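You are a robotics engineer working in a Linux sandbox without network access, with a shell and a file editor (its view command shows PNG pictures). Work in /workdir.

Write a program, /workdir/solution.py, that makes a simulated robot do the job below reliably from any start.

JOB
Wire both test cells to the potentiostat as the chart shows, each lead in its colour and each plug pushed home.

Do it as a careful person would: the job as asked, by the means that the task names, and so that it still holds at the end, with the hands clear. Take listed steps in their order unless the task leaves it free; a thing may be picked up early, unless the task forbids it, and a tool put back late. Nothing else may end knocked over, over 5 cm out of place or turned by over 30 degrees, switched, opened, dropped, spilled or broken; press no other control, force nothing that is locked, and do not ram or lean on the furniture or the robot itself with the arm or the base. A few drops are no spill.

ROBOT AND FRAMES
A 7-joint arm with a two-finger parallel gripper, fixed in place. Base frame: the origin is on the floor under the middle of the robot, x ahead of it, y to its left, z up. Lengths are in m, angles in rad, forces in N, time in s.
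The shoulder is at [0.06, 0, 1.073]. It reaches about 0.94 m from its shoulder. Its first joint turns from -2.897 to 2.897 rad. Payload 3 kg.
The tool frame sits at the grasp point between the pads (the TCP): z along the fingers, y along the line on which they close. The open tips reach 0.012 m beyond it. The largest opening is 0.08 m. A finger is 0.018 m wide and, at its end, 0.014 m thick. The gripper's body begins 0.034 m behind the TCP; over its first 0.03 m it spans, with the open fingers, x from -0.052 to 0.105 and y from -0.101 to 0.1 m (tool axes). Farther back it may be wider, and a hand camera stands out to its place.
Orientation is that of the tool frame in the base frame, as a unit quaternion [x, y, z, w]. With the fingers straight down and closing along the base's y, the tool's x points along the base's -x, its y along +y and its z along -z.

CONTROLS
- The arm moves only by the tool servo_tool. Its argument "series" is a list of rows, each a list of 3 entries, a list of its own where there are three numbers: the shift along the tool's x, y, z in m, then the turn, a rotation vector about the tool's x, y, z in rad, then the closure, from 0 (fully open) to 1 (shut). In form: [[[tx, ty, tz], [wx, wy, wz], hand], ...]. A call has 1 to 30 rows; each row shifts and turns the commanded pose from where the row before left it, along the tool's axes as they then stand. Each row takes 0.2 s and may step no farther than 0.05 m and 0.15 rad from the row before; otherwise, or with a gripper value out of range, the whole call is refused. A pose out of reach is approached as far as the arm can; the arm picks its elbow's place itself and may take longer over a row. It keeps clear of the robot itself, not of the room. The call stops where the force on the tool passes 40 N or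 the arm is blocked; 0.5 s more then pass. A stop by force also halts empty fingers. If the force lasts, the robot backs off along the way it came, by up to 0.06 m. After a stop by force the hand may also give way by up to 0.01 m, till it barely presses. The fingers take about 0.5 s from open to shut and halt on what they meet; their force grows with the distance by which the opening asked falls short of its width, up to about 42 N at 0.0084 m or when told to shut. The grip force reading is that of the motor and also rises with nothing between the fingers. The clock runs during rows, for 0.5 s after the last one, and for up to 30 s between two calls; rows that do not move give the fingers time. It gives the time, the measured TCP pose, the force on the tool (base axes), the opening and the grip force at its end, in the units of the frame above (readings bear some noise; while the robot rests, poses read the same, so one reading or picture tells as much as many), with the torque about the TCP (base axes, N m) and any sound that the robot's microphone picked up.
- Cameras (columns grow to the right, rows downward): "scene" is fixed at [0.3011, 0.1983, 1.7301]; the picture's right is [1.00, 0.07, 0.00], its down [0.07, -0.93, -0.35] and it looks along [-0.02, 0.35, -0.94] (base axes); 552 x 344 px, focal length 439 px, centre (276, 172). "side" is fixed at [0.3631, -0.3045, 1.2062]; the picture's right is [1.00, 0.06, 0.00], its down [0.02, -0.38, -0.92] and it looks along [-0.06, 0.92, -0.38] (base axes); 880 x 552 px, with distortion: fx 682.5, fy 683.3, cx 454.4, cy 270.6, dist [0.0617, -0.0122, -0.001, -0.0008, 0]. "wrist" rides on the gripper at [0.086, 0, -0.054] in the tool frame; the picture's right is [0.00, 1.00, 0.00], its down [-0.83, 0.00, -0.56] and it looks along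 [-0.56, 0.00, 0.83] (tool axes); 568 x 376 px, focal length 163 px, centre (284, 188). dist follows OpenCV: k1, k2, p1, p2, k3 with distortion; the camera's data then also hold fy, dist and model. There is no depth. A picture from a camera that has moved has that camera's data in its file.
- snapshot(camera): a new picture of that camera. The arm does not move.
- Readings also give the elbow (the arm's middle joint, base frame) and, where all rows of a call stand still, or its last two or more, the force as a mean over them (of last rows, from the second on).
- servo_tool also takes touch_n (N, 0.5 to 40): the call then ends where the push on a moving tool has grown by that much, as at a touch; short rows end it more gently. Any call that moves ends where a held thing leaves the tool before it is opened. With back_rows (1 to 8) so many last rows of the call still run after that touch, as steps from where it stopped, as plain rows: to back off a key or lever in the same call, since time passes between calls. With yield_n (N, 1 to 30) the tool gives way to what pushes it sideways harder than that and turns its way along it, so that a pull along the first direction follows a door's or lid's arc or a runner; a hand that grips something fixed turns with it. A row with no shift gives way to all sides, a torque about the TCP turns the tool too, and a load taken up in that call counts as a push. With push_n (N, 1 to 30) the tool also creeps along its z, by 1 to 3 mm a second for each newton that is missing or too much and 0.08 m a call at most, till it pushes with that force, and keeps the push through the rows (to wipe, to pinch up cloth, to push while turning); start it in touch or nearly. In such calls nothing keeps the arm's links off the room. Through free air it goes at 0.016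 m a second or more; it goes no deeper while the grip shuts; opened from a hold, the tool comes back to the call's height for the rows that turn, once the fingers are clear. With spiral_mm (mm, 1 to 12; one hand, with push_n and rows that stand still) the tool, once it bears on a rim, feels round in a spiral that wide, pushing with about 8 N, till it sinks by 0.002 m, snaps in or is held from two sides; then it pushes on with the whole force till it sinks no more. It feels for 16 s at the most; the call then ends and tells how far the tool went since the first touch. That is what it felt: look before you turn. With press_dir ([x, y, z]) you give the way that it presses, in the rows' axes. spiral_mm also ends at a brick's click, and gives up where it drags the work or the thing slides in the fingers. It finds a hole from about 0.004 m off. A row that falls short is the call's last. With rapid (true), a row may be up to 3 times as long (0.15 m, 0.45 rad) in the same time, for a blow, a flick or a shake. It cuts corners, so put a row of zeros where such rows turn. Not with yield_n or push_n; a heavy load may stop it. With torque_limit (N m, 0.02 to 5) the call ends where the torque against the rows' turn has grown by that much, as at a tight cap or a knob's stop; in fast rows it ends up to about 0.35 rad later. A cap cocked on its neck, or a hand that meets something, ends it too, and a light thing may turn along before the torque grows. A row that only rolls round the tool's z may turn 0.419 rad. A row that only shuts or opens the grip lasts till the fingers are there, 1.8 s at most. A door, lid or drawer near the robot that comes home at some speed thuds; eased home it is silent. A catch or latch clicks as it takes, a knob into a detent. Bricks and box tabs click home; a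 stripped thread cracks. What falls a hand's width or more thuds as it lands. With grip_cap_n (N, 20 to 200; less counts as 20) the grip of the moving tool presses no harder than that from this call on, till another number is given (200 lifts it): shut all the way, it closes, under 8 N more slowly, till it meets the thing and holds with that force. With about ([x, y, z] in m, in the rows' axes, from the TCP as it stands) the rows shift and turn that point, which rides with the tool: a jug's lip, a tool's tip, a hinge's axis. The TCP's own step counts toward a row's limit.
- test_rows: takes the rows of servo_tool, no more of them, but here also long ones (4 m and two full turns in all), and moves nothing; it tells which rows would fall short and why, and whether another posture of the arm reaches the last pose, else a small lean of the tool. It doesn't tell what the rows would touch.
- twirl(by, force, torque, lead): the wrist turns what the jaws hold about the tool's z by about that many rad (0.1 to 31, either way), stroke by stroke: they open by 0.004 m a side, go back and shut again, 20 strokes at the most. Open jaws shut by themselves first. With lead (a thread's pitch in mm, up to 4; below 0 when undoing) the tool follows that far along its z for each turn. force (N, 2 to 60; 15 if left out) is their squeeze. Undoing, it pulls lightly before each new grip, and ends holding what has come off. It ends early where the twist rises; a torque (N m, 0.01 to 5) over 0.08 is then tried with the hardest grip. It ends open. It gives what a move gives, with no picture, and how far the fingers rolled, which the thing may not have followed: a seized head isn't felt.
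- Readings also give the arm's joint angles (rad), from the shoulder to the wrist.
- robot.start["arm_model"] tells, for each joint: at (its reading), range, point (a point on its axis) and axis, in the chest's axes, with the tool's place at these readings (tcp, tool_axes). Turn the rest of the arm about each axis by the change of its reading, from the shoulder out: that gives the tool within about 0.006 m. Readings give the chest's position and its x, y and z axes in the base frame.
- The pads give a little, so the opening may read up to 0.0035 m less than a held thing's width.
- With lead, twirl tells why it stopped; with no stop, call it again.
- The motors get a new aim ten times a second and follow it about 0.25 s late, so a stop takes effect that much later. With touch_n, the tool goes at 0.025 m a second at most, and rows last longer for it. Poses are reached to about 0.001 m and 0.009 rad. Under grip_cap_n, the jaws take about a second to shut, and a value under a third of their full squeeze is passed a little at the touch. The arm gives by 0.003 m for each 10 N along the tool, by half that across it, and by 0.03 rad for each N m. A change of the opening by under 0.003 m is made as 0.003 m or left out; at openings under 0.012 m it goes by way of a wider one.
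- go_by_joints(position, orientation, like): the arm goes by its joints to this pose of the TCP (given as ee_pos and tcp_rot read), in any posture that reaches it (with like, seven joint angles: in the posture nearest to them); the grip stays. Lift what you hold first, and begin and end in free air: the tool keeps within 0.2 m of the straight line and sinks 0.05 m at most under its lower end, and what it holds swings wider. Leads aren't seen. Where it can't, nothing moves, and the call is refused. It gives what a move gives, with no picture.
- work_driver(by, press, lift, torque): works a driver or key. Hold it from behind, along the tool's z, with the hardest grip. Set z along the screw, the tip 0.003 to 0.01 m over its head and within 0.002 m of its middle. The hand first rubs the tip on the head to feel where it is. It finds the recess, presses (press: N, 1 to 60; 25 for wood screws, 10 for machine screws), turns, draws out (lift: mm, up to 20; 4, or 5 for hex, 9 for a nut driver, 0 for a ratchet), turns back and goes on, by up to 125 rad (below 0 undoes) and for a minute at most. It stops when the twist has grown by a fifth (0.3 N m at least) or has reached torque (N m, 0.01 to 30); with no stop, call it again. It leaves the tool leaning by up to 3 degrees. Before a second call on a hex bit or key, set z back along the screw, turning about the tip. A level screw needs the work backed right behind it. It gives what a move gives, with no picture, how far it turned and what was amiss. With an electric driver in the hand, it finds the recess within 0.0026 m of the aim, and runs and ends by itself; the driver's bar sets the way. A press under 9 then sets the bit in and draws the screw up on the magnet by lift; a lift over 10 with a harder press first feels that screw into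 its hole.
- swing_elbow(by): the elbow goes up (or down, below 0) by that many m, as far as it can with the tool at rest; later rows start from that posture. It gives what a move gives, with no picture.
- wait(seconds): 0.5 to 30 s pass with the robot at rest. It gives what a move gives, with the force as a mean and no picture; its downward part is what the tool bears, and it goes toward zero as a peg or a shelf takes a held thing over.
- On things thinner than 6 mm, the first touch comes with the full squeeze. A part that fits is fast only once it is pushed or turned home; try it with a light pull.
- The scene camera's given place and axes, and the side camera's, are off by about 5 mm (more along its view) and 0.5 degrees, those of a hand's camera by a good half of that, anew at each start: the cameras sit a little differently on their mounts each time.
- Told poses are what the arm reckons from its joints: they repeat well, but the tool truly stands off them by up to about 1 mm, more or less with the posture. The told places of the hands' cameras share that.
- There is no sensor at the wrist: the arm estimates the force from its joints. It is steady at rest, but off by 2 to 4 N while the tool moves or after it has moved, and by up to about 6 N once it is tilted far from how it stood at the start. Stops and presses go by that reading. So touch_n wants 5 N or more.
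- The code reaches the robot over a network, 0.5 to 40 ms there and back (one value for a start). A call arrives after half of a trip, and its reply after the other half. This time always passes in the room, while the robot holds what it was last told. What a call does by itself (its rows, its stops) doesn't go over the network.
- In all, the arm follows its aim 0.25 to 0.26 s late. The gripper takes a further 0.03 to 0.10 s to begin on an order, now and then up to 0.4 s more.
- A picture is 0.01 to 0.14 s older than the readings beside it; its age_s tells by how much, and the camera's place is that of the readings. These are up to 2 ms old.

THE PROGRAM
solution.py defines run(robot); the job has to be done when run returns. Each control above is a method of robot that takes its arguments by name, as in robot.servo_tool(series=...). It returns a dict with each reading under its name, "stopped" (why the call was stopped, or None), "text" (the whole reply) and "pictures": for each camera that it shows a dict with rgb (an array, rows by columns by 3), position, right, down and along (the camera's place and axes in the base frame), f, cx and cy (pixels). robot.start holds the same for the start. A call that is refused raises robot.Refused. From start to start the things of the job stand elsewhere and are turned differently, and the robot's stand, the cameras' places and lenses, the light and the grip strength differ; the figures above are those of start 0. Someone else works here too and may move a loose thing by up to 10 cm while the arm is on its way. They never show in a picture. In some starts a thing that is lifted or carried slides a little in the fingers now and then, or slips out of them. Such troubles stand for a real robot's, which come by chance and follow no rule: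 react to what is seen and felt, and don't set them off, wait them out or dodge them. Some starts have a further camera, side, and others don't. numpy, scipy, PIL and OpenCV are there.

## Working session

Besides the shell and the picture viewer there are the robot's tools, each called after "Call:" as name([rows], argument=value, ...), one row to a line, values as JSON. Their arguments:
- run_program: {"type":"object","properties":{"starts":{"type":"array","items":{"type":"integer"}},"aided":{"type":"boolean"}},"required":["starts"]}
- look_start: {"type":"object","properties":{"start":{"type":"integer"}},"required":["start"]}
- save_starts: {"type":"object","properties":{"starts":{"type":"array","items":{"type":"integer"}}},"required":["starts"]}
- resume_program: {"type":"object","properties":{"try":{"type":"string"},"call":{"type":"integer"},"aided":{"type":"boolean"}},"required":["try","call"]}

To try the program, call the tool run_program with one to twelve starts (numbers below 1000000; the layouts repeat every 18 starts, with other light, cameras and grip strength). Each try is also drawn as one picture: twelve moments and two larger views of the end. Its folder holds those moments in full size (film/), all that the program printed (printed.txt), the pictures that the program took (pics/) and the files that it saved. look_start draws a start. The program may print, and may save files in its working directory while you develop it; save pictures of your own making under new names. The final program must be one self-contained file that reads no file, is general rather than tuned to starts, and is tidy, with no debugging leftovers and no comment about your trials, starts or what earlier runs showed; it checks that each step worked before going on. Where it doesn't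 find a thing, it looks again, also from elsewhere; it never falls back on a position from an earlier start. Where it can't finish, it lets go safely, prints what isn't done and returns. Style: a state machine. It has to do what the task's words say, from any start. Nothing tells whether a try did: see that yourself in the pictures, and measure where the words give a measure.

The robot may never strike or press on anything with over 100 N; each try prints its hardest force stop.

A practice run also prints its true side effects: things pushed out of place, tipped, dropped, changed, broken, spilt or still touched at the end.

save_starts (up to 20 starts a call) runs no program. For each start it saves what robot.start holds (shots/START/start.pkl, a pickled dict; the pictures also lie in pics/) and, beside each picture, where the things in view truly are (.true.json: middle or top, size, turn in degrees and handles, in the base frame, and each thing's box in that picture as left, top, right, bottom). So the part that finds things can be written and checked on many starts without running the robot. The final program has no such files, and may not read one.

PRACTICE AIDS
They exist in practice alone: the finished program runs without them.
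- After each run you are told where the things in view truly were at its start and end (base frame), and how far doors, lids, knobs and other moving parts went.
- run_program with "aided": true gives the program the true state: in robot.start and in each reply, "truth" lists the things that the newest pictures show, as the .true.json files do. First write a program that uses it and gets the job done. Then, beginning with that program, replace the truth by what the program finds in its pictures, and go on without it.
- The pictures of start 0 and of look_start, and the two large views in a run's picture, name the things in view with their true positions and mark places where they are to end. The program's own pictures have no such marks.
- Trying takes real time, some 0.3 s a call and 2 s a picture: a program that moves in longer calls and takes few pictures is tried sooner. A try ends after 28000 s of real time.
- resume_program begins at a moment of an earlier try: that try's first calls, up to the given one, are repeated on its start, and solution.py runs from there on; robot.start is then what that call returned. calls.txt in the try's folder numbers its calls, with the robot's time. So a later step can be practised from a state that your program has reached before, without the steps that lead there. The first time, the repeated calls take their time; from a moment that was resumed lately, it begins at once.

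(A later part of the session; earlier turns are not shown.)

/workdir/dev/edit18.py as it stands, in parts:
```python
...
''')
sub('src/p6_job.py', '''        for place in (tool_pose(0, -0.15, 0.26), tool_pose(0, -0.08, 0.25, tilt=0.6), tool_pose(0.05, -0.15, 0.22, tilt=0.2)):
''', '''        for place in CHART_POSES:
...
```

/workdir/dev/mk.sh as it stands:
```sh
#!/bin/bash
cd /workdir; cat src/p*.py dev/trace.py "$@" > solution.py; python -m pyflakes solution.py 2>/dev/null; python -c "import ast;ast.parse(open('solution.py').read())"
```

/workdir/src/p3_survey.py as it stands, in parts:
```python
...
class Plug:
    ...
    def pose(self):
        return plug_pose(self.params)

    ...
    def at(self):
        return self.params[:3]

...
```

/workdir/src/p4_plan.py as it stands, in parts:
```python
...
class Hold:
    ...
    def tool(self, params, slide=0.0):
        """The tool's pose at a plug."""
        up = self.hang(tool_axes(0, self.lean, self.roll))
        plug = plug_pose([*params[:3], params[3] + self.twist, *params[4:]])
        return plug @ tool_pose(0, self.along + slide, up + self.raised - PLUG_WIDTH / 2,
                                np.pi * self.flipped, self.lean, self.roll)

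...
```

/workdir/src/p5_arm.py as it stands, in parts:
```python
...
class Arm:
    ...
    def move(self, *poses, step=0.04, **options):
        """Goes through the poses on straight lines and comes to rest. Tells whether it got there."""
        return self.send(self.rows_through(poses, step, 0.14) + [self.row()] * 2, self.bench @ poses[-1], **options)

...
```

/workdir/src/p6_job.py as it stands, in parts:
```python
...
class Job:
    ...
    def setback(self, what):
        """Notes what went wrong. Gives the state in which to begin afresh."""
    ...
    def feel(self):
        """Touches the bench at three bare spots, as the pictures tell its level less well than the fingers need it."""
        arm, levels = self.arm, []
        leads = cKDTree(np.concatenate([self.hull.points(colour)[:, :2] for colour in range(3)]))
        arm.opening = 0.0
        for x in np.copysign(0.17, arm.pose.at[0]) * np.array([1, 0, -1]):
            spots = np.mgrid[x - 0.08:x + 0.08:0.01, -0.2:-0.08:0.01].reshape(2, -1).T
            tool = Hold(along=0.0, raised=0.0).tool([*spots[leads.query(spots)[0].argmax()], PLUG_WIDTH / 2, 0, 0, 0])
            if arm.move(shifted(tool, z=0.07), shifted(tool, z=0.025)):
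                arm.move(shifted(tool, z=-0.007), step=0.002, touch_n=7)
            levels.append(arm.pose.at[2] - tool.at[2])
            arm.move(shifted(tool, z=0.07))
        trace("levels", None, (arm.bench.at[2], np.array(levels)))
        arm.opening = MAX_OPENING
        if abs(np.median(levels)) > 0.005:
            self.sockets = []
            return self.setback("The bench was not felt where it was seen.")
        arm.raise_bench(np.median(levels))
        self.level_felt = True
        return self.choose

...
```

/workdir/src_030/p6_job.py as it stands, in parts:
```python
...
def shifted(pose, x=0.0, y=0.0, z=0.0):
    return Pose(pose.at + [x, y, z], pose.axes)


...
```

```bash
cd /workdir; python - <<'E'
def edit(p,pairs):
    s=open(p).read()
    for a,b in pairs:
        assert s.count(a)==1,a
        s=s.replace(a,b)
    open(p,'w').write(s)
edit('src/p6_job.py',[
('''            if arm.move(shifted(tool, z=0.07), shifted(tool, z=0.025)):
                arm.move(shifted(tool, z=-0.007), step=0.002, touch_n=7)
            levels.append(arm.pose.at[2] - tool.at[2])
            arm.move(shifted(tool, z=0.07))
''','''            over = shifted(tool, z=0.07)
            if arm.move(over, shifted(tool, z=0.025)) and arm.move(shifted(tool, z=0.005), step=0.003, touch_n=7):
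                arm.move(shifted(tool, z=-0.007), step=0.0005, touch_n=6)
            levels.append(arm.pose.at[2] - tool.at[2])
            if not arm.move(over):
                return self.setback("The hand did not come off the bench.")
'''),
('if abs(np.median(levels)) > 0.005:','if abs(np.median(levels)) > 0.0045:'),
])
E
grep -n -B22 -A3 "^SETBACK The plug stuck" runs/034_start427/trace.txt | cut -c1-200; grep -B14 "^SETBACK The plug does not sit" runs/034_start409/trace.txt runs/032_start404/trace.txt -h | cut -c1-200
```

```text
572-refresh (array([ 0.0001,  0.0002,  0.0005,  0.0013, -0.0278,  0.0009]), np.float64(0.88))
573-  [212] t377.1 p[0.3978, 0.2989, 0.7952] F[-2.7, 0.6, -0.4] [-2.56, 0.42, -0.38] gap0.023   
574-  [213] t381.3 p[0.398, 0.2991, 0.7503] F[-0.2, -1.3, -0.5] [-0.1, -1.19, -0.47] gap0.023  {'touch_n': 7} 
575-  [214] t382.2 p[0.398, 0.2991, 0.7502] F[-0.1, -1.3, -0.5] [-0.13, -1.31, -0.47] gap0.0146   
576-STATE carry
577-tangle None
578-  [215] t391.2 p[0.3757, 0.4177, 0.8224] F[-0.5, -0.6, 0.1] [-0.4, -0.51, -0.1] gap0.0146  {'touch_n': 12} 
579-STATE sight
580-  [216] look
581-held (array([ 0.0007, -0.0004,  0.001 ,  0.0005, -0.0359, -0.0018]), np.float64(0.8990825688073395))
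582-STATE insert
583-  [217] t395.5 p[0.4188, 0.4047, 0.7864] F[-0.9, -0.5, -0.4] [-0.92, -0.55, -0.44] gap0.0146  {'touch_n': 8} 
584-  [218] t398.4 p[0.4314, 0.4162, 0.7857] F[0.1, -1.7, -1.6]  gap0.0146  {'touch_n': 8} stopped in row 12: the force on the tool changed by as much as was asked; the commanded po
585-touch [ 0.0007 -0.0071 -0.0005]
586-  [219] t400.1 p[0.4333, 0.4185, 0.7859] F[-14.8, -17.0, 2.1] [-12.3, -14.78, 1.44] gap0.0146  {'push_n': 24, 'about': [-0.02304335452919671, -0.0006739420611535173, 0.013321776383986019]} 
587-  [220] t401.8 p[0.4332, 0.4185, 0.785] F[-17.7, -20.5, 7.8] [-17.58, -19.25, 7.66] gap0.0146  {'push_n': 24, 'about': [-0.02304335452919671, -0.0006739420611535173, 0.013321776383986019]} 
588-  [221] t402.8 p[0.4352, 0.4203, 0.7856] F[-1.7, -3.3, -2.0]  gap0.0146  {'push_n': 24, 'about': [-0.02304335452919671, -0.0006739420611535173, 0.013321776383986019]} stopped in row 3: the force o
589-  [222] t404.6 p[0.4351, 0.4199, 0.7849] F[-16.9, -19.6, 7.0] [-17.61, -19.89, 7.29] gap0.0146  {'push_n': 24, 'about': [-0.02304335452919671, -0.0006739420611535173, 0.013321776383986019]} 
590-pushed (False, array([ 0.0007, -0.001 , -0.0009]))
591-STATE let_go
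592-  [223] t405.7 p[0.4357, 0.4202, 0.7841] F[0.4, -2.1, -2.6] [0.34, -2.14, -2.01] gap0.0256   
593-  [224] t407.0 p[0.4327, 0.4174, 0.8015] F[-0.6, -0.7, -1.6] [-0.41, -1.02, -1.69] gap0.0256   
594:SETBACK The plug stuck before it was home.
595-  [225] t412.1 p[0.4066, 0.3915, 0.8447] F[0.1, -1.2, -1.2] [0.1, -1.28, -1.3] gap0.0256  {'touch_n': 7} 
596-STATE survey
597-  [226] t414.1 p[0.3744, 0.2252, 0.8844] F[-0.4, 0.6, -1.2] [-0.6, -0.2, -0.89] gap0.08   
  [332] t675.5 p[-0.006, 0.6248, 0.8037] F[1.7, 0.6, 0.1] [1.64, 0.72, -0.22] gap0.0502   
  [333] look
refresh (array([ 0.0018,  0.001 ,  0.0031,  0.0168, -0.1293,  0.0001]), np.float64(0.88))
refresh (array([-0.0001,  0.0001, -0.0003,  0.0077, -0.011 ,  0.0009]), np.float64(0.78))
  [334] t676.8 p[-0.0057, 0.6251, 0.7933] F[1.7, 1.3, 0.3] [1.58, 1.37, 0.25] gap0.03   
  [335] t680.7 p[-0.0058, 0.6261, 0.7488] F[1.1, 1.4, -0.6] [1.1, 1.37, -0.67] gap0.03  {'touch_n': 7} 
  [336] t683.0 p[0.0111, 0.6172, 0.748] F[1.2, 0.8, 0.6] [1.2, 0.82, 0.64] gap0.03  {'touch_n': 7} 
  [337] t683.9 p[0.0111, 0.6172, 0.748] F[1.1, 0.8, 0.7] [1.14, 0.79, 0.6] gap0.0148   
STATE carry
tangle None
  [338] t693.3 p[0.0586, 0.7353, 0.8208] F[0.5, 1.4, 0.3] [0.58, 1.88, 0.4] gap0.0148  {'touch_n': 12} 
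STATE sight
  [339] look
held (array([ 0.001 , -0.0145,  0.0025,  0.0147, -0.0596,  0.0117]), np.float64(0.8368794326241135))
SETBACK The plug does not sit in the fingers as it should.
--
  [292] t511.0 p[0.4443, 0.133, 0.8097] F[-0.2, -1.9, -0.7] [0.1, -1.8, -0.3] gap0.0498   
  [293] look
refresh (array([-0.0084,  0.0156, -0.0114,  0.0119,  0.1208,  0.0001]), np.float64(0.88))
refresh (array([ 0.004 , -0.0071,  0.0055, -0.0305, -0.0973, -0.0003]), np.float64(0.4))
  [294] t512.3 p[0.4513, 0.1385, 0.7993] F[-1.0, -2.8, -1.3] [-0.92, -2.7, -1.42] gap0.0296   
  [295] t516.4 p[0.4514, 0.1383, 0.7552] F[-1.7, -1.7, -0.1] [-2.02, -1.63, 0.01] gap0.0296  {'touch_n': 7} 
  [296] t520.8 p[0.4967, 0.1627, 0.7542] F[-2.5, -1.0, -0.8] [-2.38, -1.06, -0.95] gap0.0296  {'touch_n': 7} 
  [297] t521.7 p[0.4967, 0.1626, 0.7543] F[-2.5, -0.9, -0.7] [-2.49, -0.98, -0.77] gap0.0147   
STATE carry
tangle None
  [298] t532.4 p[0.558, 0.0508, 0.8261] F[-1.7, -0.2, -0.6] [-1.88, -0.26, -0.73] gap0.0147  {'touch_n': 12} 
STATE sight
  [299] look
held (array([-0.0002, -0.0141,  0.0005,  0.0011, -0.0297, -0.0035]), np.float64(0.6904761904761905))
SETBACK The plug does not sit in the fingers as it should.
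```

```bash
cd /workdir; dev/final.sh; dev/mk.sh
```

```text
1675 lines; longest 120
undefined set()
```

Call:
run_program(starts=[431,432,433,434,435,436,437,438,439,440,441,442], aided=true)

```text
start 431: the program ran to its end; ended at 932 s after 522 calls; force stops 0; side effects: none; picture: runs/035_start431/film.png
truly, at the start (base frame, m): green lead middle [-0.047, 0.545, 0.739]; green plug middle [0.045, 0.609, 0.743], turned -71.0 degrees; green plug middle [0.064, 0.552, 0.743], turned -71.0 degrees; blue lead middle [0.101, 0.502, 0.739]; blue plug middle [0.173, 0.588, 0.743], turned -56.0 degrees; blue plug middle [0.207, 0.539, 0.743], turned -56.0 degrees; red lead middle [-0.097, 0.715, 0.739]; red plug middle [-0.006, 0.781, 0.743], turned -70.0 degrees; red plug middle [0.015, 0.724, 0.743], turned -70.0 degrees; green lead middle [0.358, 0.247, 0.739]; green plug middle [0.396, 0.352, 0.743], turned -36.0 degrees; green plug middle [0.445, 0.317, 0.743], turned -36.0 degrees; blue lead middle [0.24, 0.407, 0.739]; blue plug middle [0.257, 0.517, 0.743], turned -27.0 degrees; blue plug middle [0.312, 0.493, 0.743], turned -24.0 degrees; red lead middle [0.227, 0.353, 0.74]
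truly, at the end (base frame, m): green lead middle [0.074, 0.651, 0.758]; green plug middle [0.094, 0.773, 0.78], turned -45.0 degrees; green plug middle [0.197, 0.67, 0.78], turned -45.0 degrees; blue lead middle [0.081, 0.658, 0.764]; blue plug middle [0.066, 0.801, 0.78], turned -45.0 degrees; blue plug middle [0.225, 0.642, 0.78], turned -46.0 degrees; red lead middle [0.126, 0.619, 0.779]; red plug middle [0.253, 0.614, 0.78], turned -45.0 degrees; red plug middle [0.122, 0.744, 0.78], turned -45.0 degrees; green lead middle [0.313, 0.429, 0.779]; green plug middle [0.44, 0.426, 0.78], turned -45.0 degrees; green plug middle [0.31, 0.557, 0.78], turned -45.0 degrees; blue lead middle [0.354, 0.386, 0.764]; blue plug middle [0.338, 0.529, 0.78], turned -44.0 degrees; blue plug middle [0.497, 0.37, 0.78], turned -45.0 degrees; red lead middle [0.346, 0.379, 0.758]
Both cells are wired and all plugs are home.

start 432: the program ran to its end; ended at 778 s after 438 calls; force stops 0; side effects: none; picture: runs/035_start432/film.png
truly, at the start (base frame, m): green lead middle [0.17, 0.591, 0.739]; green plug middle [0.222, 0.69, 0.743], turned -44.0 degrees; green plug middle [0.266, 0.648, 0.743], turned -44.0 degrees; blue lead middle [0.232, 0.507, 0.739]; blue plug middle [0.308, 0.59, 0.743], turned -58.0 degrees; blue plug middle [0.34, 0.539, 0.743], turned -58.0 degrees; red lead middle [0.015, 0.69, 0.739]; red plug middle [0.091, 0.773, 0.743], turned -58.0 degrees; red plug middle [0.123, 0.722, 0.743], turned -58.0 degrees; green lead middle [0.495, 0.292, 0.739]; green plug middle [0.57, 0.375, 0.743], turned -58.0 degrees; green plug middle [0.602, 0.324, 0.743], turned -58.0 degrees; blue lead middle [0.38, 0.4, 0.739]; blue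 plug middle [0.395, 0.511, 0.743], turned -23.0 degrees; blue plug middle [0.45, 0.488, 0.743], turned -23.0 degrees; red lead middle [0.374, 0.261, 0.739]
truly, at the end (base frame, m): green lead middle [0.216, 0.651, 0.757]; green plug middle [0.235, 0.773, 0.78], turned -45.0 degrees; green plug middle [0.338, 0.67, 0.78], turned -45.0 degrees; blue lead middle [0.223, 0.659, 0.764]; blue plug middle [0.207, 0.801, 0.78], turned -45.0 degrees; blue plug middle [0.366, 0.642, 0.78], turned -46.0 degrees; red lead middle [0.266, 0.617, 0.778]; red plug middle [0.395, 0.614, 0.78], turned -45.0 degrees; red plug middle [0.264, 0.744, 0.78], turned -45.0 degrees; green lead middle [0.454, 0.429, 0.778]; green plug middle [0.582, 0.426, 0.78], turned -45.0 degrees; green plug middle [0.451, 0.557, 0.78], turned -45.0 degrees; blue lead middle [0.496, 0.386, 0.764]; blue plug middle [0.48, 0.529, 0.78], turned -45.0 degrees; blue plug middle [0.638, 0.37, 0.78], turned -45.0 degrees; red lead middle [0.489, 0.378, 0.758]
Both cells are wired and all plugs are home.

start 433: the program ran to its end; ended at 901 s after 492 calls; force stops 0; side effects: none; picture: runs/035_start433/film.png
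truly, at the start (base frame, m): green lead middle [0.323, 0.482, 0.739]; green plug middle [0.37, 0.584, 0.743], turned -41.0 degrees; green plug middle [0.416, 0.545, 0.743], turned -41.0 degrees; blue lead middle [0.381, 0.368, 0.739]; blue plug middle [0.452, 0.456, 0.743], turned -55.0 degrees; blue plug middle [0.486, 0.407, 0.743], turned -55.0 degrees; red lead middle [0.194, 0.575, 0.739]; red plug middle [0.245, 0.675, 0.743], turned -42.0 degrees; red plug middle [0.289, 0.635, 0.743], turned -42.0 degrees; green lead middle [0.693, 0.094, 0.739]; green plug middle [0.735, 0.198, 0.743], turned -38.0 degrees; green plug middle [0.783, 0.161, 0.743], turned -38.0 degrees; blue lead middle [0.445, 0.276, 0.739]; blue plug middle [0.507, 0.369, 0.743], turned -50.0 degrees; blue plug middle [0.546, 0.323, 0.743], turned -50.0 degrees; red lead middle [0.566, 0.236, 0.739]
truly, at the end (base frame, m): green lead middle [0.357, 0.51, 0.758]; green plug middle [0.377, 0.631, 0.78], turned -45.0 degrees; green plug middle [0.479, 0.529, 0.78], turned -45.0 degrees; blue lead middle [0.364, 0.517, 0.764]; blue plug middle [0.349, 0.66, 0.78], turned -45.0 degrees; blue plug middle [0.508, 0.501, 0.78], turned -45.0 degrees; red lead middle [0.408, 0.476, 0.778]; red plug middle [0.536, 0.472, 0.78], turned -45.0 degrees; red plug middle [0.405, 0.603, 0.78], turned -45.0 degrees; green lead middle [0.597, 0.286, 0.779]; green plug middle [0.723, 0.285, 0.78], turned -45.0 degrees; green plug middle [0.593, 0.416, 0.78], turned -45.0 degrees; blue lead middle [0.637, 0.245, 0.765]; blue plug middle [0.621, 0.387, 0.78], turned -45.0 degrees; blue plug middle [0.78, 0.228, 0.78], turned -45.0 degrees; red lead middle [0.629, 0.237, 0.758]
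Both cells are wired and all plugs are home.

start 434: the program ran to its end; ended at 1236 s after 753 calls; force stops 1, the hardest at 40 N; side effects: none; picture: runs/035_start434/film.png
truly, at the start (base frame, m): green lead middle [0.107, 0.601, 0.739]; green plug middle [0.191, 0.673, 0.743], turned -66.0 degrees; green plug middle [0.218, 0.62, 0.743], turned -66.0 degrees; blue lead middle [0.272, 0.508, 0.739]; blue plug middle [0.293, 0.617, 0.743], turned -25.0 degrees; blue plug middle [0.342, 0.595, 0.743], turned -26.0 degrees; red lead middle [0.098, 0.671, 0.74]; red plug middle [0.135, 0.777, 0.743], turned -35.0 degrees; red plug middle [0.184, 0.742, 0.743], turned -36.0 degrees; green lead middle [0.364, 0.266, 0.739]; green plug middle [0.447, 0.342, 0.743], turned -63.0 degrees; green plug middle [0.474, 0.289, 0.743], turned -63.0 degrees; blue lead middle [0.318, 0.452, 0.74]; blue plug middle [0.416, 0.505, 0.743], turned -75.0 degrees; blue plug middle [0.426, 0.465, 0.743], turned -70.0 degrees; red lead middle [0.475, 0.319, 0.745]
truly, at the end (base frame, m): green lead middle [0.215, 0.652, 0.757]; green plug middle [0.235, 0.773, 0.78], turned -45.0 degrees; green plug middle [0.338, 0.67, 0.78], turned -45.0 degrees; blue lead middle [0.223, 0.659, 0.763]; blue plug middle [0.207, 0.801, 0.78], turned -45.0 degrees; blue plug middle [0.366, 0.642, 0.78], turned -45.0 degrees; red lead middle [0.266, 0.616, 0.779]; red plug middle [0.395, 0.614, 0.78], turned -45.0 degrees; red plug middle [0.263, 0.744, 0.78], turned -45.0 degrees; green lead middle [0.447, 0.425, 0.763]; green plug middle [0.451, 0.557, 0.78], turned -45.0 degrees; green plug middle [0.582, 0.426, 0.78], turned -45.0 degrees; blue lead middle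 [0.5, 0.392, 0.779]; blue plug middle [0.638, 0.37, 0.78], turned -45.0 degrees; blue plug middle [0.479, 0.529, 0.78], turned -45.0 degrees; red lead middle [0.487, 0.379, 0.76]
Both cells are wired and all plugs are home.

start 435: the program ran to its end; ended at 799 s after 448 calls; force stops 0; side effects: none; picture: runs/035_start435/film.png
truly, at the start (base frame, m): green lead middle [0.38, 0.362, 0.739]; green plug middle [0.475, 0.421, 0.743], turned -74.0 degrees; green plug middle [0.492, 0.364, 0.743], turned -74.0 degrees; blue lead middle [0.426, 0.281, 0.739]; blue plug middle [0.536, 0.304, 0.743], turned -94.0 degrees; blue plug middle [0.532, 0.244, 0.743], turned -94.0 degrees; red lead middle [0.4, 0.566, 0.739]; red plug middle [0.512, 0.554, 0.743], turned -112.0 degrees; red plug middle [0.49, 0.498, 0.743], turned -112.0 degrees; green lead middle [0.423, -0.114, 0.739]; green plug middle [0.531, -0.084, 0.743], turned -90.0 degrees; green plug middle [0.531, -0.144, 0.743], turned -90.0 degrees; blue lead middle [0.404, 0.082, 0.739]; blue plug middle [0.473, 0.172, 0.743], turned -53.0 degrees; blue plug middle [0.507, 0.122, 0.743], turned -56.0 degrees; red lead middle [0.434, 0.057, 0.74]
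truly, at the end (base frame, m): green lead middle [0.513, 0.408, 0.758]; green plug middle [0.613, 0.48, 0.78], turned -90.0 degrees; green plug middle [0.613, 0.335, 0.78], turned -90.0 degrees; blue lead middle [0.523, 0.408, 0.765]; blue plug middle [0.613, 0.52, 0.78], turned -90.0 degrees; blue plug middle [0.613, 0.295, 0.78], turned -90.0 degrees; red lead middle [0.525, 0.349, 0.778]; red plug middle [0.613, 0.255, 0.78], turned -90.0 degrees; red plug middle [0.613, 0.44, 0.78], turned -90.0 degrees; green lead middle [0.526, 0.082, 0.777]; green plug middle [0.613, -0.01, 0.78], turned -90.0 degrees; green plug middle [0.613, 0.175, 0.78], turned -90.0 degrees; blue lead middle [0.525, 0.024, 0.76]; blue plug middle [0.613, 0.135, 0.78], turned -90.0 degrees; blue plug middle [0.613, -0.09, 0.78], turned -90.0 degrees; red lead middle [0.513, 0.022, 0.757]
Both cells are wired and all plugs are home.

start 436: the program ran to its end; ended at 948 s after 502 calls; force stops 0; side effects: none; picture: runs/035_start436/film.png
truly, at the start (base frame, m): green lead middle [0.063, 0.5, 0.739]; green plug middle [0.12, 0.596, 0.743], turned -47.0 degrees; green plug middle [0.161, 0.553, 0.743], turned -47.0 degrees; blue lead middle [0.183, 0.499, 0.739]; blue plug middle [0.22, 0.605, 0.743], turned -35.0 degrees; blue plug middle [0.269, 0.57, 0.743], turned -35.0 degrees; red lead middle [0.081, 0.625, 0.739]; red plug middle [0.103, 0.735, 0.743], turned -27.0 degrees; red plug middle [0.156, 0.708, 0.743], turned -27.0 degrees; green lead middle [0.355, 0.215, 0.739]; green plug middle [0.429, 0.299, 0.743], turned -57.0 degrees; green plug middle [0.462, 0.249, 0.743], turned -57.0 degrees; blue lead middle [0.238, 0.442, 0.739];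 blue plug middle [0.294, 0.54, 0.743], turned -45.0 degrees; blue plug middle [0.336, 0.497, 0.743], turned -45.0 degrees; red lead middle [0.392, 0.329, 0.739]
truly, at the end (base frame, m): green lead middle [0.145, 0.651, 0.757]; green plug middle [0.165, 0.773, 0.78], turned -45.0 degrees; green plug middle [0.267, 0.67, 0.78], turned -45.0 degrees; blue lead middle [0.153, 0.659, 0.763]; blue plug middle [0.137, 0.801, 0.78], turned -45.0 degrees; blue plug middle [0.296, 0.642, 0.78], turned -45.0 degrees; red lead middle [0.196, 0.617, 0.779]; red plug middle [0.324, 0.614, 0.78], turned -45.0 degrees; red plug middle [0.193, 0.744, 0.78], turned -45.0 degrees; green lead middle [0.381, 0.431, 0.775]; green plug middle [0.511, 0.426, 0.78], turned -45.0 degrees; green plug middle [0.381, 0.557, 0.78], turned -45.0 degrees; blue lead middle [0.427, 0.392, 0.77]; blue plug middle [0.568, 0.37, 0.78], turned -45.0 degrees; blue plug middle [0.409, 0.529, 0.78], turned -45.0 degrees; red lead middle [0.424, 0.373, 0.759]
The fingers did not shut on the plug alone.
Both cells are wired and all plugs are home.

start 437: the program ran to its end; ended at 963 s after 509 calls; force stops 0; side effects: none; picture: runs/035_start437/film.png
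truly, at the start (base frame, m): green lead middle [0.108, 0.573, 0.739]; green plug middle [0.201, 0.635, 0.743], turned -72.0 degrees; green plug middle [0.219, 0.578, 0.743], turned -72.0 degrees; blue lead middle [0.231, 0.488, 0.739]; blue plug middle [0.306, 0.572, 0.743], turned -57.0 degrees; blue plug middle [0.339, 0.521, 0.743], turned -57.0 degrees; red lead middle [0.05, 0.666, 0.739]; red plug middle [0.102, 0.766, 0.743], turned -43.0 degrees; red plug middle [0.146, 0.725, 0.743], turned -43.0 degrees; green lead middle [0.477, 0.196, 0.739]; green plug middle [0.544, 0.286, 0.743], turned -53.0 degrees; green plug middle [0.581, 0.238, 0.743], turned -52.0 degrees; blue lead middle [0.325, 0.345, 0.739]; blue plug middle [0.345, 0.456, 0.743], turned -25.0 degrees; blue plug middle [0.399, 0.43, 0.743], turned -28.0 degrees; red lead middle [0.412, 0.328, 0.739]
truly, at the end (base frame, m): green lead middle [0.181, 0.616, 0.758]; green plug middle [0.2, 0.737, 0.78], turned -45.0 degrees; green plug middle [0.303, 0.635, 0.78], turned -45.0 degrees; blue lead middle [0.187, 0.623, 0.764]; blue plug middle [0.172, 0.766, 0.78], turned -45.0 degrees; blue plug middle [0.331, 0.607, 0.78], turned -45.0 degrees; red lead middle [0.232, 0.583, 0.778]; red plug middle [0.359, 0.578, 0.78], turned -46.0 degrees; red plug middle [0.228, 0.709, 0.78], turned -45.0 degrees; green lead middle [0.419, 0.394, 0.778]; green plug middle [0.546, 0.391, 0.78], turned -45.0 degrees; green plug middle [0.416, 0.521, 0.78], turned -44.0 degrees; blue lead middle [0.46, 0.351, 0.764]; blue plug middle [0.444, 0.493, 0.78], turned -45.0 degrees; blue plug middle [0.603, 0.335, 0.78], turned -45.0 degrees; red lead middle [0.452, 0.343, 0.758]
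The plug stuck before it was home.
Both cells are wired and all plugs are home.

start 438: the program ran to its end; ended at 983 s after 518 calls; force stops 0; side effects: none; picture: runs/035_start438/film.png
truly, at the start (base frame, m): green lead middle [0.375, 0.536, 0.739]; green plug middle [0.487, 0.527, 0.743], turned -111.0 degrees; green plug middle [0.466, 0.47, 0.743], turned -111.0 degrees; blue lead middle [0.432, 0.352, 0.739]; blue plug middle [0.533, 0.402, 0.743], turned -79.0 degrees; blue plug middle [0.544, 0.343, 0.743], turned -79.0 degrees; red lead middle [0.423, 0.692, 0.739]; red plug middle [0.529, 0.656, 0.743], turned -124.0 degrees; red plug middle [0.495, 0.606, 0.743], turned -124.0 degrees; green lead middle [0.474, -0.035, 0.739]; green plug middle [0.566, 0.028, 0.743], turned -71.0 degrees; green plug middle [0.585, -0.029, 0.743], turned -71.0 degrees; blue lead middle [0.397, 0.216, 0.739]; blue plug middle [0.498, 0.265, 0.743], turned -80.0 degrees; blue plug middle [0.508, 0.206, 0.743], turned -80.0 degrees; red lead middle [0.37, 0.142, 0.739]
truly, at the end (base frame, m): green lead middle [0.513, 0.508, 0.757]; green plug middle [0.613, 0.58, 0.78], turned -90.0 degrees; green plug middle [0.613, 0.435, 0.78], turned -90.0 degrees; blue lead middle [0.524, 0.508, 0.763]; blue plug middle [0.613, 0.62, 0.78], turned -90.0 degrees; blue plug middle [0.613, 0.395, 0.78], turned -90.0 degrees; red lead middle [0.526, 0.448, 0.777]; red plug middle [0.613, 0.355, 0.78], turned -90.0 degrees; red plug middle [0.613, 0.54, 0.78], turned -90.0 degrees; green lead middle [0.525, 0.182, 0.779]; green plug middle [0.613, 0.09, 0.78], turned -90.0 degrees; green plug middle [0.613, 0.275, 0.78], turned -90.0 degrees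; blue lead middle [0.523, 0.123, 0.764]; blue plug middle [0.613, 0.235, 0.78], turned -90.0 degrees; blue plug middle [0.613, 0.01, 0.78], turned -90.0 degrees; red lead middle [0.512, 0.123, 0.758]
A plug had to be drawn clear first.
Both cells are wired and all plugs are home.

start 439: the program ran to its end; ended at 797 s after 446 calls; force stops 1, the hardest at 40 N; side effects: none; picture: runs/035_start439/film.png
truly, at the start (base frame, m): green lead middle [0.402, 0.435, 0.739]; green plug middle [0.497, 0.496, 0.743], turned -73.0 degrees; green plug middle [0.514, 0.438, 0.743], turned -73.0 degrees; blue lead middle [0.496, 0.387, 0.739]; blue plug middle [0.61, 0.403, 0.743], turned -104.0 degrees; blue plug middle [0.595, 0.345, 0.743], turned -104.0 degrees; red lead middle [0.458, 0.639, 0.739]; red plug middle [0.569, 0.658, 0.743], turned -96.0 degrees; red plug middle [0.563, 0.598, 0.743], turned -96.0 degrees; green lead middle [0.443, -0.016, 0.739]; green plug middle [0.546, 0.028, 0.743], turned -83.0 degrees; green plug middle [0.553, -0.032, 0.743], turned -83.0 degrees; blue lead middle [0.452, 0.206, 0.739]; blue plug middle [0.547, 0.266, 0.743], turned -73.0 degrees; blue plug middle [0.564, 0.209, 0.743], turned -73.0 degrees; red lead middle [0.506, 0.121, 0.739]
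truly, at the end (base frame, m): green lead middle [0.563, 0.509, 0.758]; green plug middle [0.663, 0.58, 0.78], turned -90.0 degrees; green plug middle [0.663, 0.435, 0.78], turned -90.0 degrees; blue lead middle [0.574, 0.505, 0.763]; blue plug middle [0.663, 0.62, 0.78], turned -90.0 degrees; blue plug middle [0.663, 0.395, 0.78], turned -91.0 degrees; red lead middle [0.576, 0.448, 0.777]; red plug middle [0.663, 0.355, 0.78], turned -90.0 degrees; red plug middle [0.663, 0.54, 0.78], turned -90.0 degrees; green lead middle [0.574, 0.181, 0.777]; green plug middle [0.663, 0.09, 0.78], turned -90.0 degrees; green plug middle [0.663, 0.275, 0.78], turned -90.0 degrees; blue lead middle [0.574, 0.123, 0.764]; blue plug middle [0.663, 0.235, 0.78], turned -90.0 degrees; blue plug middle [0.663, 0.01, 0.78], turned -90.0 degrees; red lead middle [0.563, 0.123, 0.758]
Both cells are wired and all plugs are home.

start 440: the program ran to its end; ended at 922 s after 521 calls; force stops 0; side effects: none; picture: runs/035_start440/film.png
truly, at the start (base frame, m): green lead middle [0.434, 0.536, 0.74]; green plug middle [0.545, 0.52, 0.743], turned -114.0 degrees; green plug middle [0.52, 0.465, 0.743], turned -114.0 degrees; blue lead middle [0.406, 0.392, 0.739]; blue plug middle [0.518, 0.4, 0.743], turned -102.0 degrees; blue plug middle [0.506, 0.341, 0.743], turned -102.0 degrees; red lead middle [0.367, 0.554, 0.739]; red plug middle [0.44, 0.639, 0.743], turned -56.0 degrees; red plug middle [0.474, 0.589, 0.743], turned -56.0 degrees; green lead middle [0.402, 0.058, 0.739]; green plug middle [0.51, 0.028, 0.743], turned -122.0 degrees; green plug middle [0.479, -0.023, 0.743], turned -122.0 degrees; blue lead middle [0.434, 0.231, 0.74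]; blue plug middle [0.538, 0.28, 0.743], turned -78.0 degrees; blue plug middle [0.542, 0.224, 0.743], turned -76.0 degrees; red lead middle [0.446, 0.159, 0.74]
truly, at the end (base frame, m): green lead middle [0.513, 0.506, 0.757]; green plug middle [0.613, 0.58, 0.78], turned -90.0 degrees; green plug middle [0.613, 0.435, 0.78], turned -90.0 degrees; blue lead middle [0.525, 0.507, 0.761]; blue plug middle [0.613, 0.62, 0.78], turned -90.0 degrees; blue plug middle [0.613, 0.395, 0.78], turned -90.0 degrees; red lead middle [0.52, 0.45, 0.77]; red plug middle [0.613, 0.355, 0.78], turned -90.0 degrees; red plug middle [0.613, 0.54, 0.78], turned -90.0 degrees; green lead middle [0.523, 0.183, 0.779]; green plug middle [0.613, 0.09, 0.78], turned -90.0 degrees; green plug middle [0.613, 0.275, 0.78], turned -90.0 degrees; blue lead middle [0.524, 0.123, 0.764]; blue plug middle [0.613, 0.235, 0.78], turned -90.0 degrees; blue plug middle [0.613, 0.01, 0.78], turned -90.0 degrees; red lead middle [0.512, 0.124, 0.757]
The plug does not sit in the fingers as it should.
A plug had to be drawn clear first.
The fingers did not shut on the plug alone.
Both cells are wired and all plugs are home.

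start 441: the program ran to its end; ended at 951 s after 527 calls; force stops 0; side effects: none; picture: runs/035_start441/film.png
truly, at the start (base frame, m): green lead middle [0.587, 0.058, 0.739]; green plug middle [0.679, -0.007, 0.743], turned -141.0 degrees; green plug middle [0.632, -0.045, 0.743], turned -141.0 degrees; blue lead middle [0.562, -0.074, 0.739]; blue plug middle [0.668, -0.112, 0.743], turned -125.0 degrees; blue plug middle [0.634, -0.161, 0.743], turned -125.0 degrees; red lead middle [0.696, 0.113, 0.739]; red plug middle [0.801, 0.073, 0.743], turned -126.0 degrees; red plug middle [0.765, 0.025, 0.743], turned -126.0 degrees; green lead middle [0.238, -0.34, 0.739]; green plug middle [0.347, -0.368, 0.743], turned -120.0 degrees; green plug middle [0.316, -0.42, 0.743], turned -120.0 degrees; blue lead middle [0.451, -0.185, 0.739]; blue plug middle [0.561, -0.201, 0.743], turned -113.0 degrees; blue plug middle [0.541, -0.253, 0.743], turned -114.0 degrees; red lead middle [0.344, -0.309, 0.74]
truly, at the end (base frame, m): green lead middle [0.686, -0.039, 0.758]; green plug middle [0.808, -0.059, 0.78], turned -135.0 degrees; green plug middle [0.706, -0.161, 0.78], turned -135.0 degrees; blue lead middle [0.694, -0.046, 0.764]; blue plug middle [0.836, -0.03, 0.78], turned -135.0 degrees; blue plug middle [0.677, -0.189, 0.78], turned -135.0 degrees; red lead middle [0.653, -0.089, 0.778]; red plug middle [0.649, -0.218, 0.78], turned -135.0 degrees; red plug middle [0.78, -0.087, 0.78], turned -135.0 degrees; green lead middle [0.464, -0.277, 0.778]; green plug middle [0.462, -0.405, 0.78], turned -135.0 degrees; green plug middle [0.593, -0.274, 0.78], turned -135.0 degrees; blue lead middle [0.421, -0.319, 0.764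]; blue plug middle [0.564, -0.303, 0.78], turned -135.0 degrees; blue plug middle [0.405, -0.461, 0.78], turned -135.0 degrees; red lead middle [0.426, -0.32, 0.765]
Both cells are wired and all plugs are home.

start 442: the program ran to its end; ended at 1015 s after 568 calls; force stops 0; side effects: none; picture: runs/035_start442/film.png
truly, at the start (base frame, m): green lead middle [0.008, 0.5, 0.739]; green plug middle [0.029, 0.611, 0.743], turned -26.0 degrees; green plug middle [0.082, 0.584, 0.743], turned -26.0 degrees; blue lead middle [0.15, 0.506, 0.739]; blue plug middle [0.179, 0.615, 0.743], turned -31.0 degrees; blue plug middle [0.231, 0.584, 0.743], turned -31.0 degrees; red lead middle [-0.108, 0.66, 0.739]; red plug middle [-0.028, 0.739, 0.743], turned -61.0 degrees; red plug middle [0.001, 0.686, 0.743], turned -61.0 degrees; green lead middle [0.27, 0.222, 0.739]; green plug middle [0.36, 0.289, 0.743], turned -69.0 degrees; green plug middle [0.381, 0.233, 0.743], turned -69.0 degrees; blue lead middle [0.201, 0.45, 0.743]; blue plug middle [0.255, 0.548, 0.743], turned -45.0 degrees; blue plug middle [0.298, 0.506, 0.743], turned -45.0 degrees; red lead middle [0.19, 0.321, 0.739]
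truly, at the end (base frame, m): green lead middle [0.074, 0.651, 0.757]; green plug middle [0.094, 0.773, 0.78], turned -45.0 degrees; green plug middle [0.197, 0.67, 0.78], turned -45.0 degrees; blue lead middle [0.082, 0.659, 0.764]; blue plug middle [0.066, 0.801, 0.78], turned -45.0 degrees; blue plug middle [0.225, 0.642, 0.78], turned -45.0 degrees; red lead middle [0.125, 0.617, 0.777]; red plug middle [0.253, 0.614, 0.78], turned -45.0 degrees; red plug middle [0.122, 0.744, 0.78], turned -45.0 degrees; green lead middle [0.341, 0.413, 0.776]; green plug middle [0.44, 0.426, 0.78], turned -44.0 degrees; green plug middle [0.31, 0.557, 0.78], turned -44.0 degrees; blue lead middle [0.349, 0.389, 0.771]; blue plug middle [0.338, 0.529, 0.78], turned -45.0 degrees; blue plug middle [0.497, 0.37, 0.78], turned -46.0 degrees; red lead middle [0.347, 0.378, 0.759]
A plug had to be drawn clear first.
Both cells are wired and all plugs are home.
```

```bash
cd /workdir; ls; ls runs | tail -30; for d in runs/035_*; do echo $d; grep ^levels $d/trace.txt; awk '/^STATE/{s=$2} /passed its limit/{print s, substr($0,1,160)}' $d/trace.txt; done
```

```text
dev
pics
runs
shots
solution.py
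src
src_008
src_010
src_014
src_015
src_017
src_019
src_030
src_old
start0
030_start410
031_start409
032_start404
032_start408
032_start409
033_start404
034_start404
034_start408
034_start409
034_start422
034_start423
034_start424
034_start425
034_start426
034_start427
034_start428
034_start429
034_start430
035_start431
035_start432
035_start433
035_start434
035_start435
035_start436
035_start437
035_start438
035_start439
035_start440
035_start441
035_start442
runs/035_start431
levels (np.float64(0.7354989627635129), array([-0.0008, -0.0004, -0.0002]))
runs/035_start432
levels (np.float64(0.7345822116002081), array([-0.0001,  0.0002,  0.0002]))
runs/035_start433
levels (np.float64(0.7346185297947033), array([0.0006, 0.0005, 0.0005]))
runs/035_start434
levels (np.float64(0.7369116811394447), array([-0.0018, -0.0019, -0.0019]))
feel   [41] t66.4 p[0.3665, 0.3748, 0.7489] F[0.2, 0.1, 0.1]  gap0.0  {'touch_n': 6} stopped in row 16: the force on the tool passed its limit at 40 N (the readings 
runs/035_start435
levels (np.float64(0.7354968596793772), array([-0.0009, -0.0007, -0.0004]))
runs/035_start436
levels (np.float64(0.7347537180051161), array([0.0002, 0.0004, 0.0002]))
runs/035_start437
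levels (np.float64(0.735078717773891), array([-0.0003, -0.    ,  0.0004]))
runs/035_start438
levels (np.float64(0.7347606169627172), array([0.0002, 0.0004, 0.0001]))
runs/035_start439
levels (np.float64(0.7344206298817584), array([-0.0003,  0.    ,  0.0002]))
feel   [41] t65.1 p[0.4854, 0.2139, 0.7485] F[-0.9, -0.3, -0.3]  gap0.0  {'touch_n': 6} stopped in row 12: the force on the tool passed its limit at 40 N (the readin
runs/035_start440
levels (np.float64(0.7366748859921363), array([-0.0012, -0.0012, -0.0013]))
runs/035_start441
levels (np.float64(0.7351779773969723), array([-0.0005, -0.0001, -0.0001]))
runs/035_start442
levels (np.float64(0.733801680088942), array([0.001 , 0.0014, 0.0013]))
```

```bash
cd /workdir; cat dev/final.sh; cat dev/mk.sh; wc -l src/*
```

```text
#!/bin/bash
cd /workdir; cat src/p*.py | grep -vE '^\s*trace\(' > solution.py
python - <<'PY'
import ast, builtins, collections
src = open('solution.py').read(); tree = ast.parse(src)
assert 'trace' not in src
print(len(src.splitlines()), 'lines; longest', max(map(len, src.splitlines())))
loads = collections.Counter(n.id for n in ast.walk(tree) if isinstance(n, ast.Name) and isinstance(n.ctx, ast.Load))
attrs = collections.Counter(n.attr for n in ast.walk(tree) if isinstance(n, ast.Attribute) and isinstance(n.ctx, ast.Load))
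defined = set(dir(builtins))
for n in ast.walk(tree):
    if isinstance(n, (ast.FunctionDef, ast.ClassDef)):
        defined.add(n.name)
        if not loads[n.name] and not attrs[n.name] and not n.name.startswith('__') and n.name != 'run': print('unused def', n.name)
    if isinstance(n, ast.Name) and isinstance(n.ctx, ast.Store):
        defined.add(n.id)
        if not loads[n.id] and not attrs[n.id] and n.id != '_': print('unused name', n.id, n.lineno)
    if isinstance(n, ast.arg): defined.add(n.arg)
    if isinstance(n, ast.ExceptHandler) and n.name: defined.add(n.name)
    if isinstance(n, ast.alias):
        defined.add(n.asname or n.name)
        if not loads[n.asname or n.name]: print('unused import', n.name)
    if isinstance(n, ast.Attribute) and isinstance(n.ctx, ast.Store) and not attrs[n.attr]: print('unused attr', n.attr)
    if isinstance(n, ast.FunctionDef):
        st = {m.id for m in ast.walk(n) if isinstance(m, ast.Name) and isinstance(m.ctx, ast.Store)} | {a.arg for a in n.args.args}
        ld = {m.id for m in ast.walk(n) if isinstance(m, ast.Name) and isinstance(m.ctx, ast.Load)}
        for v in st - ld - {'_', 'self'}: print('unused local', n.name, v)
print('undefined', set(loads) - defined)
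PY
#!/bin/bash
cd /workdir; cat src/p*.py dev/trace.py "$@" > solution.py; python -m pyflakes solution.py 2>/dev/null; python -c "import ast;ast.parse(open('solution.py').read())"
  177 src/p0_head.py
  158 src/p1_instruments.py
   82 src/p2_plugs.py
  286 src/p3_survey.py
  378 src/p4_plan.py
  113 src/p5_arm.py
  503 src/p6_job.py
 1697 total
```

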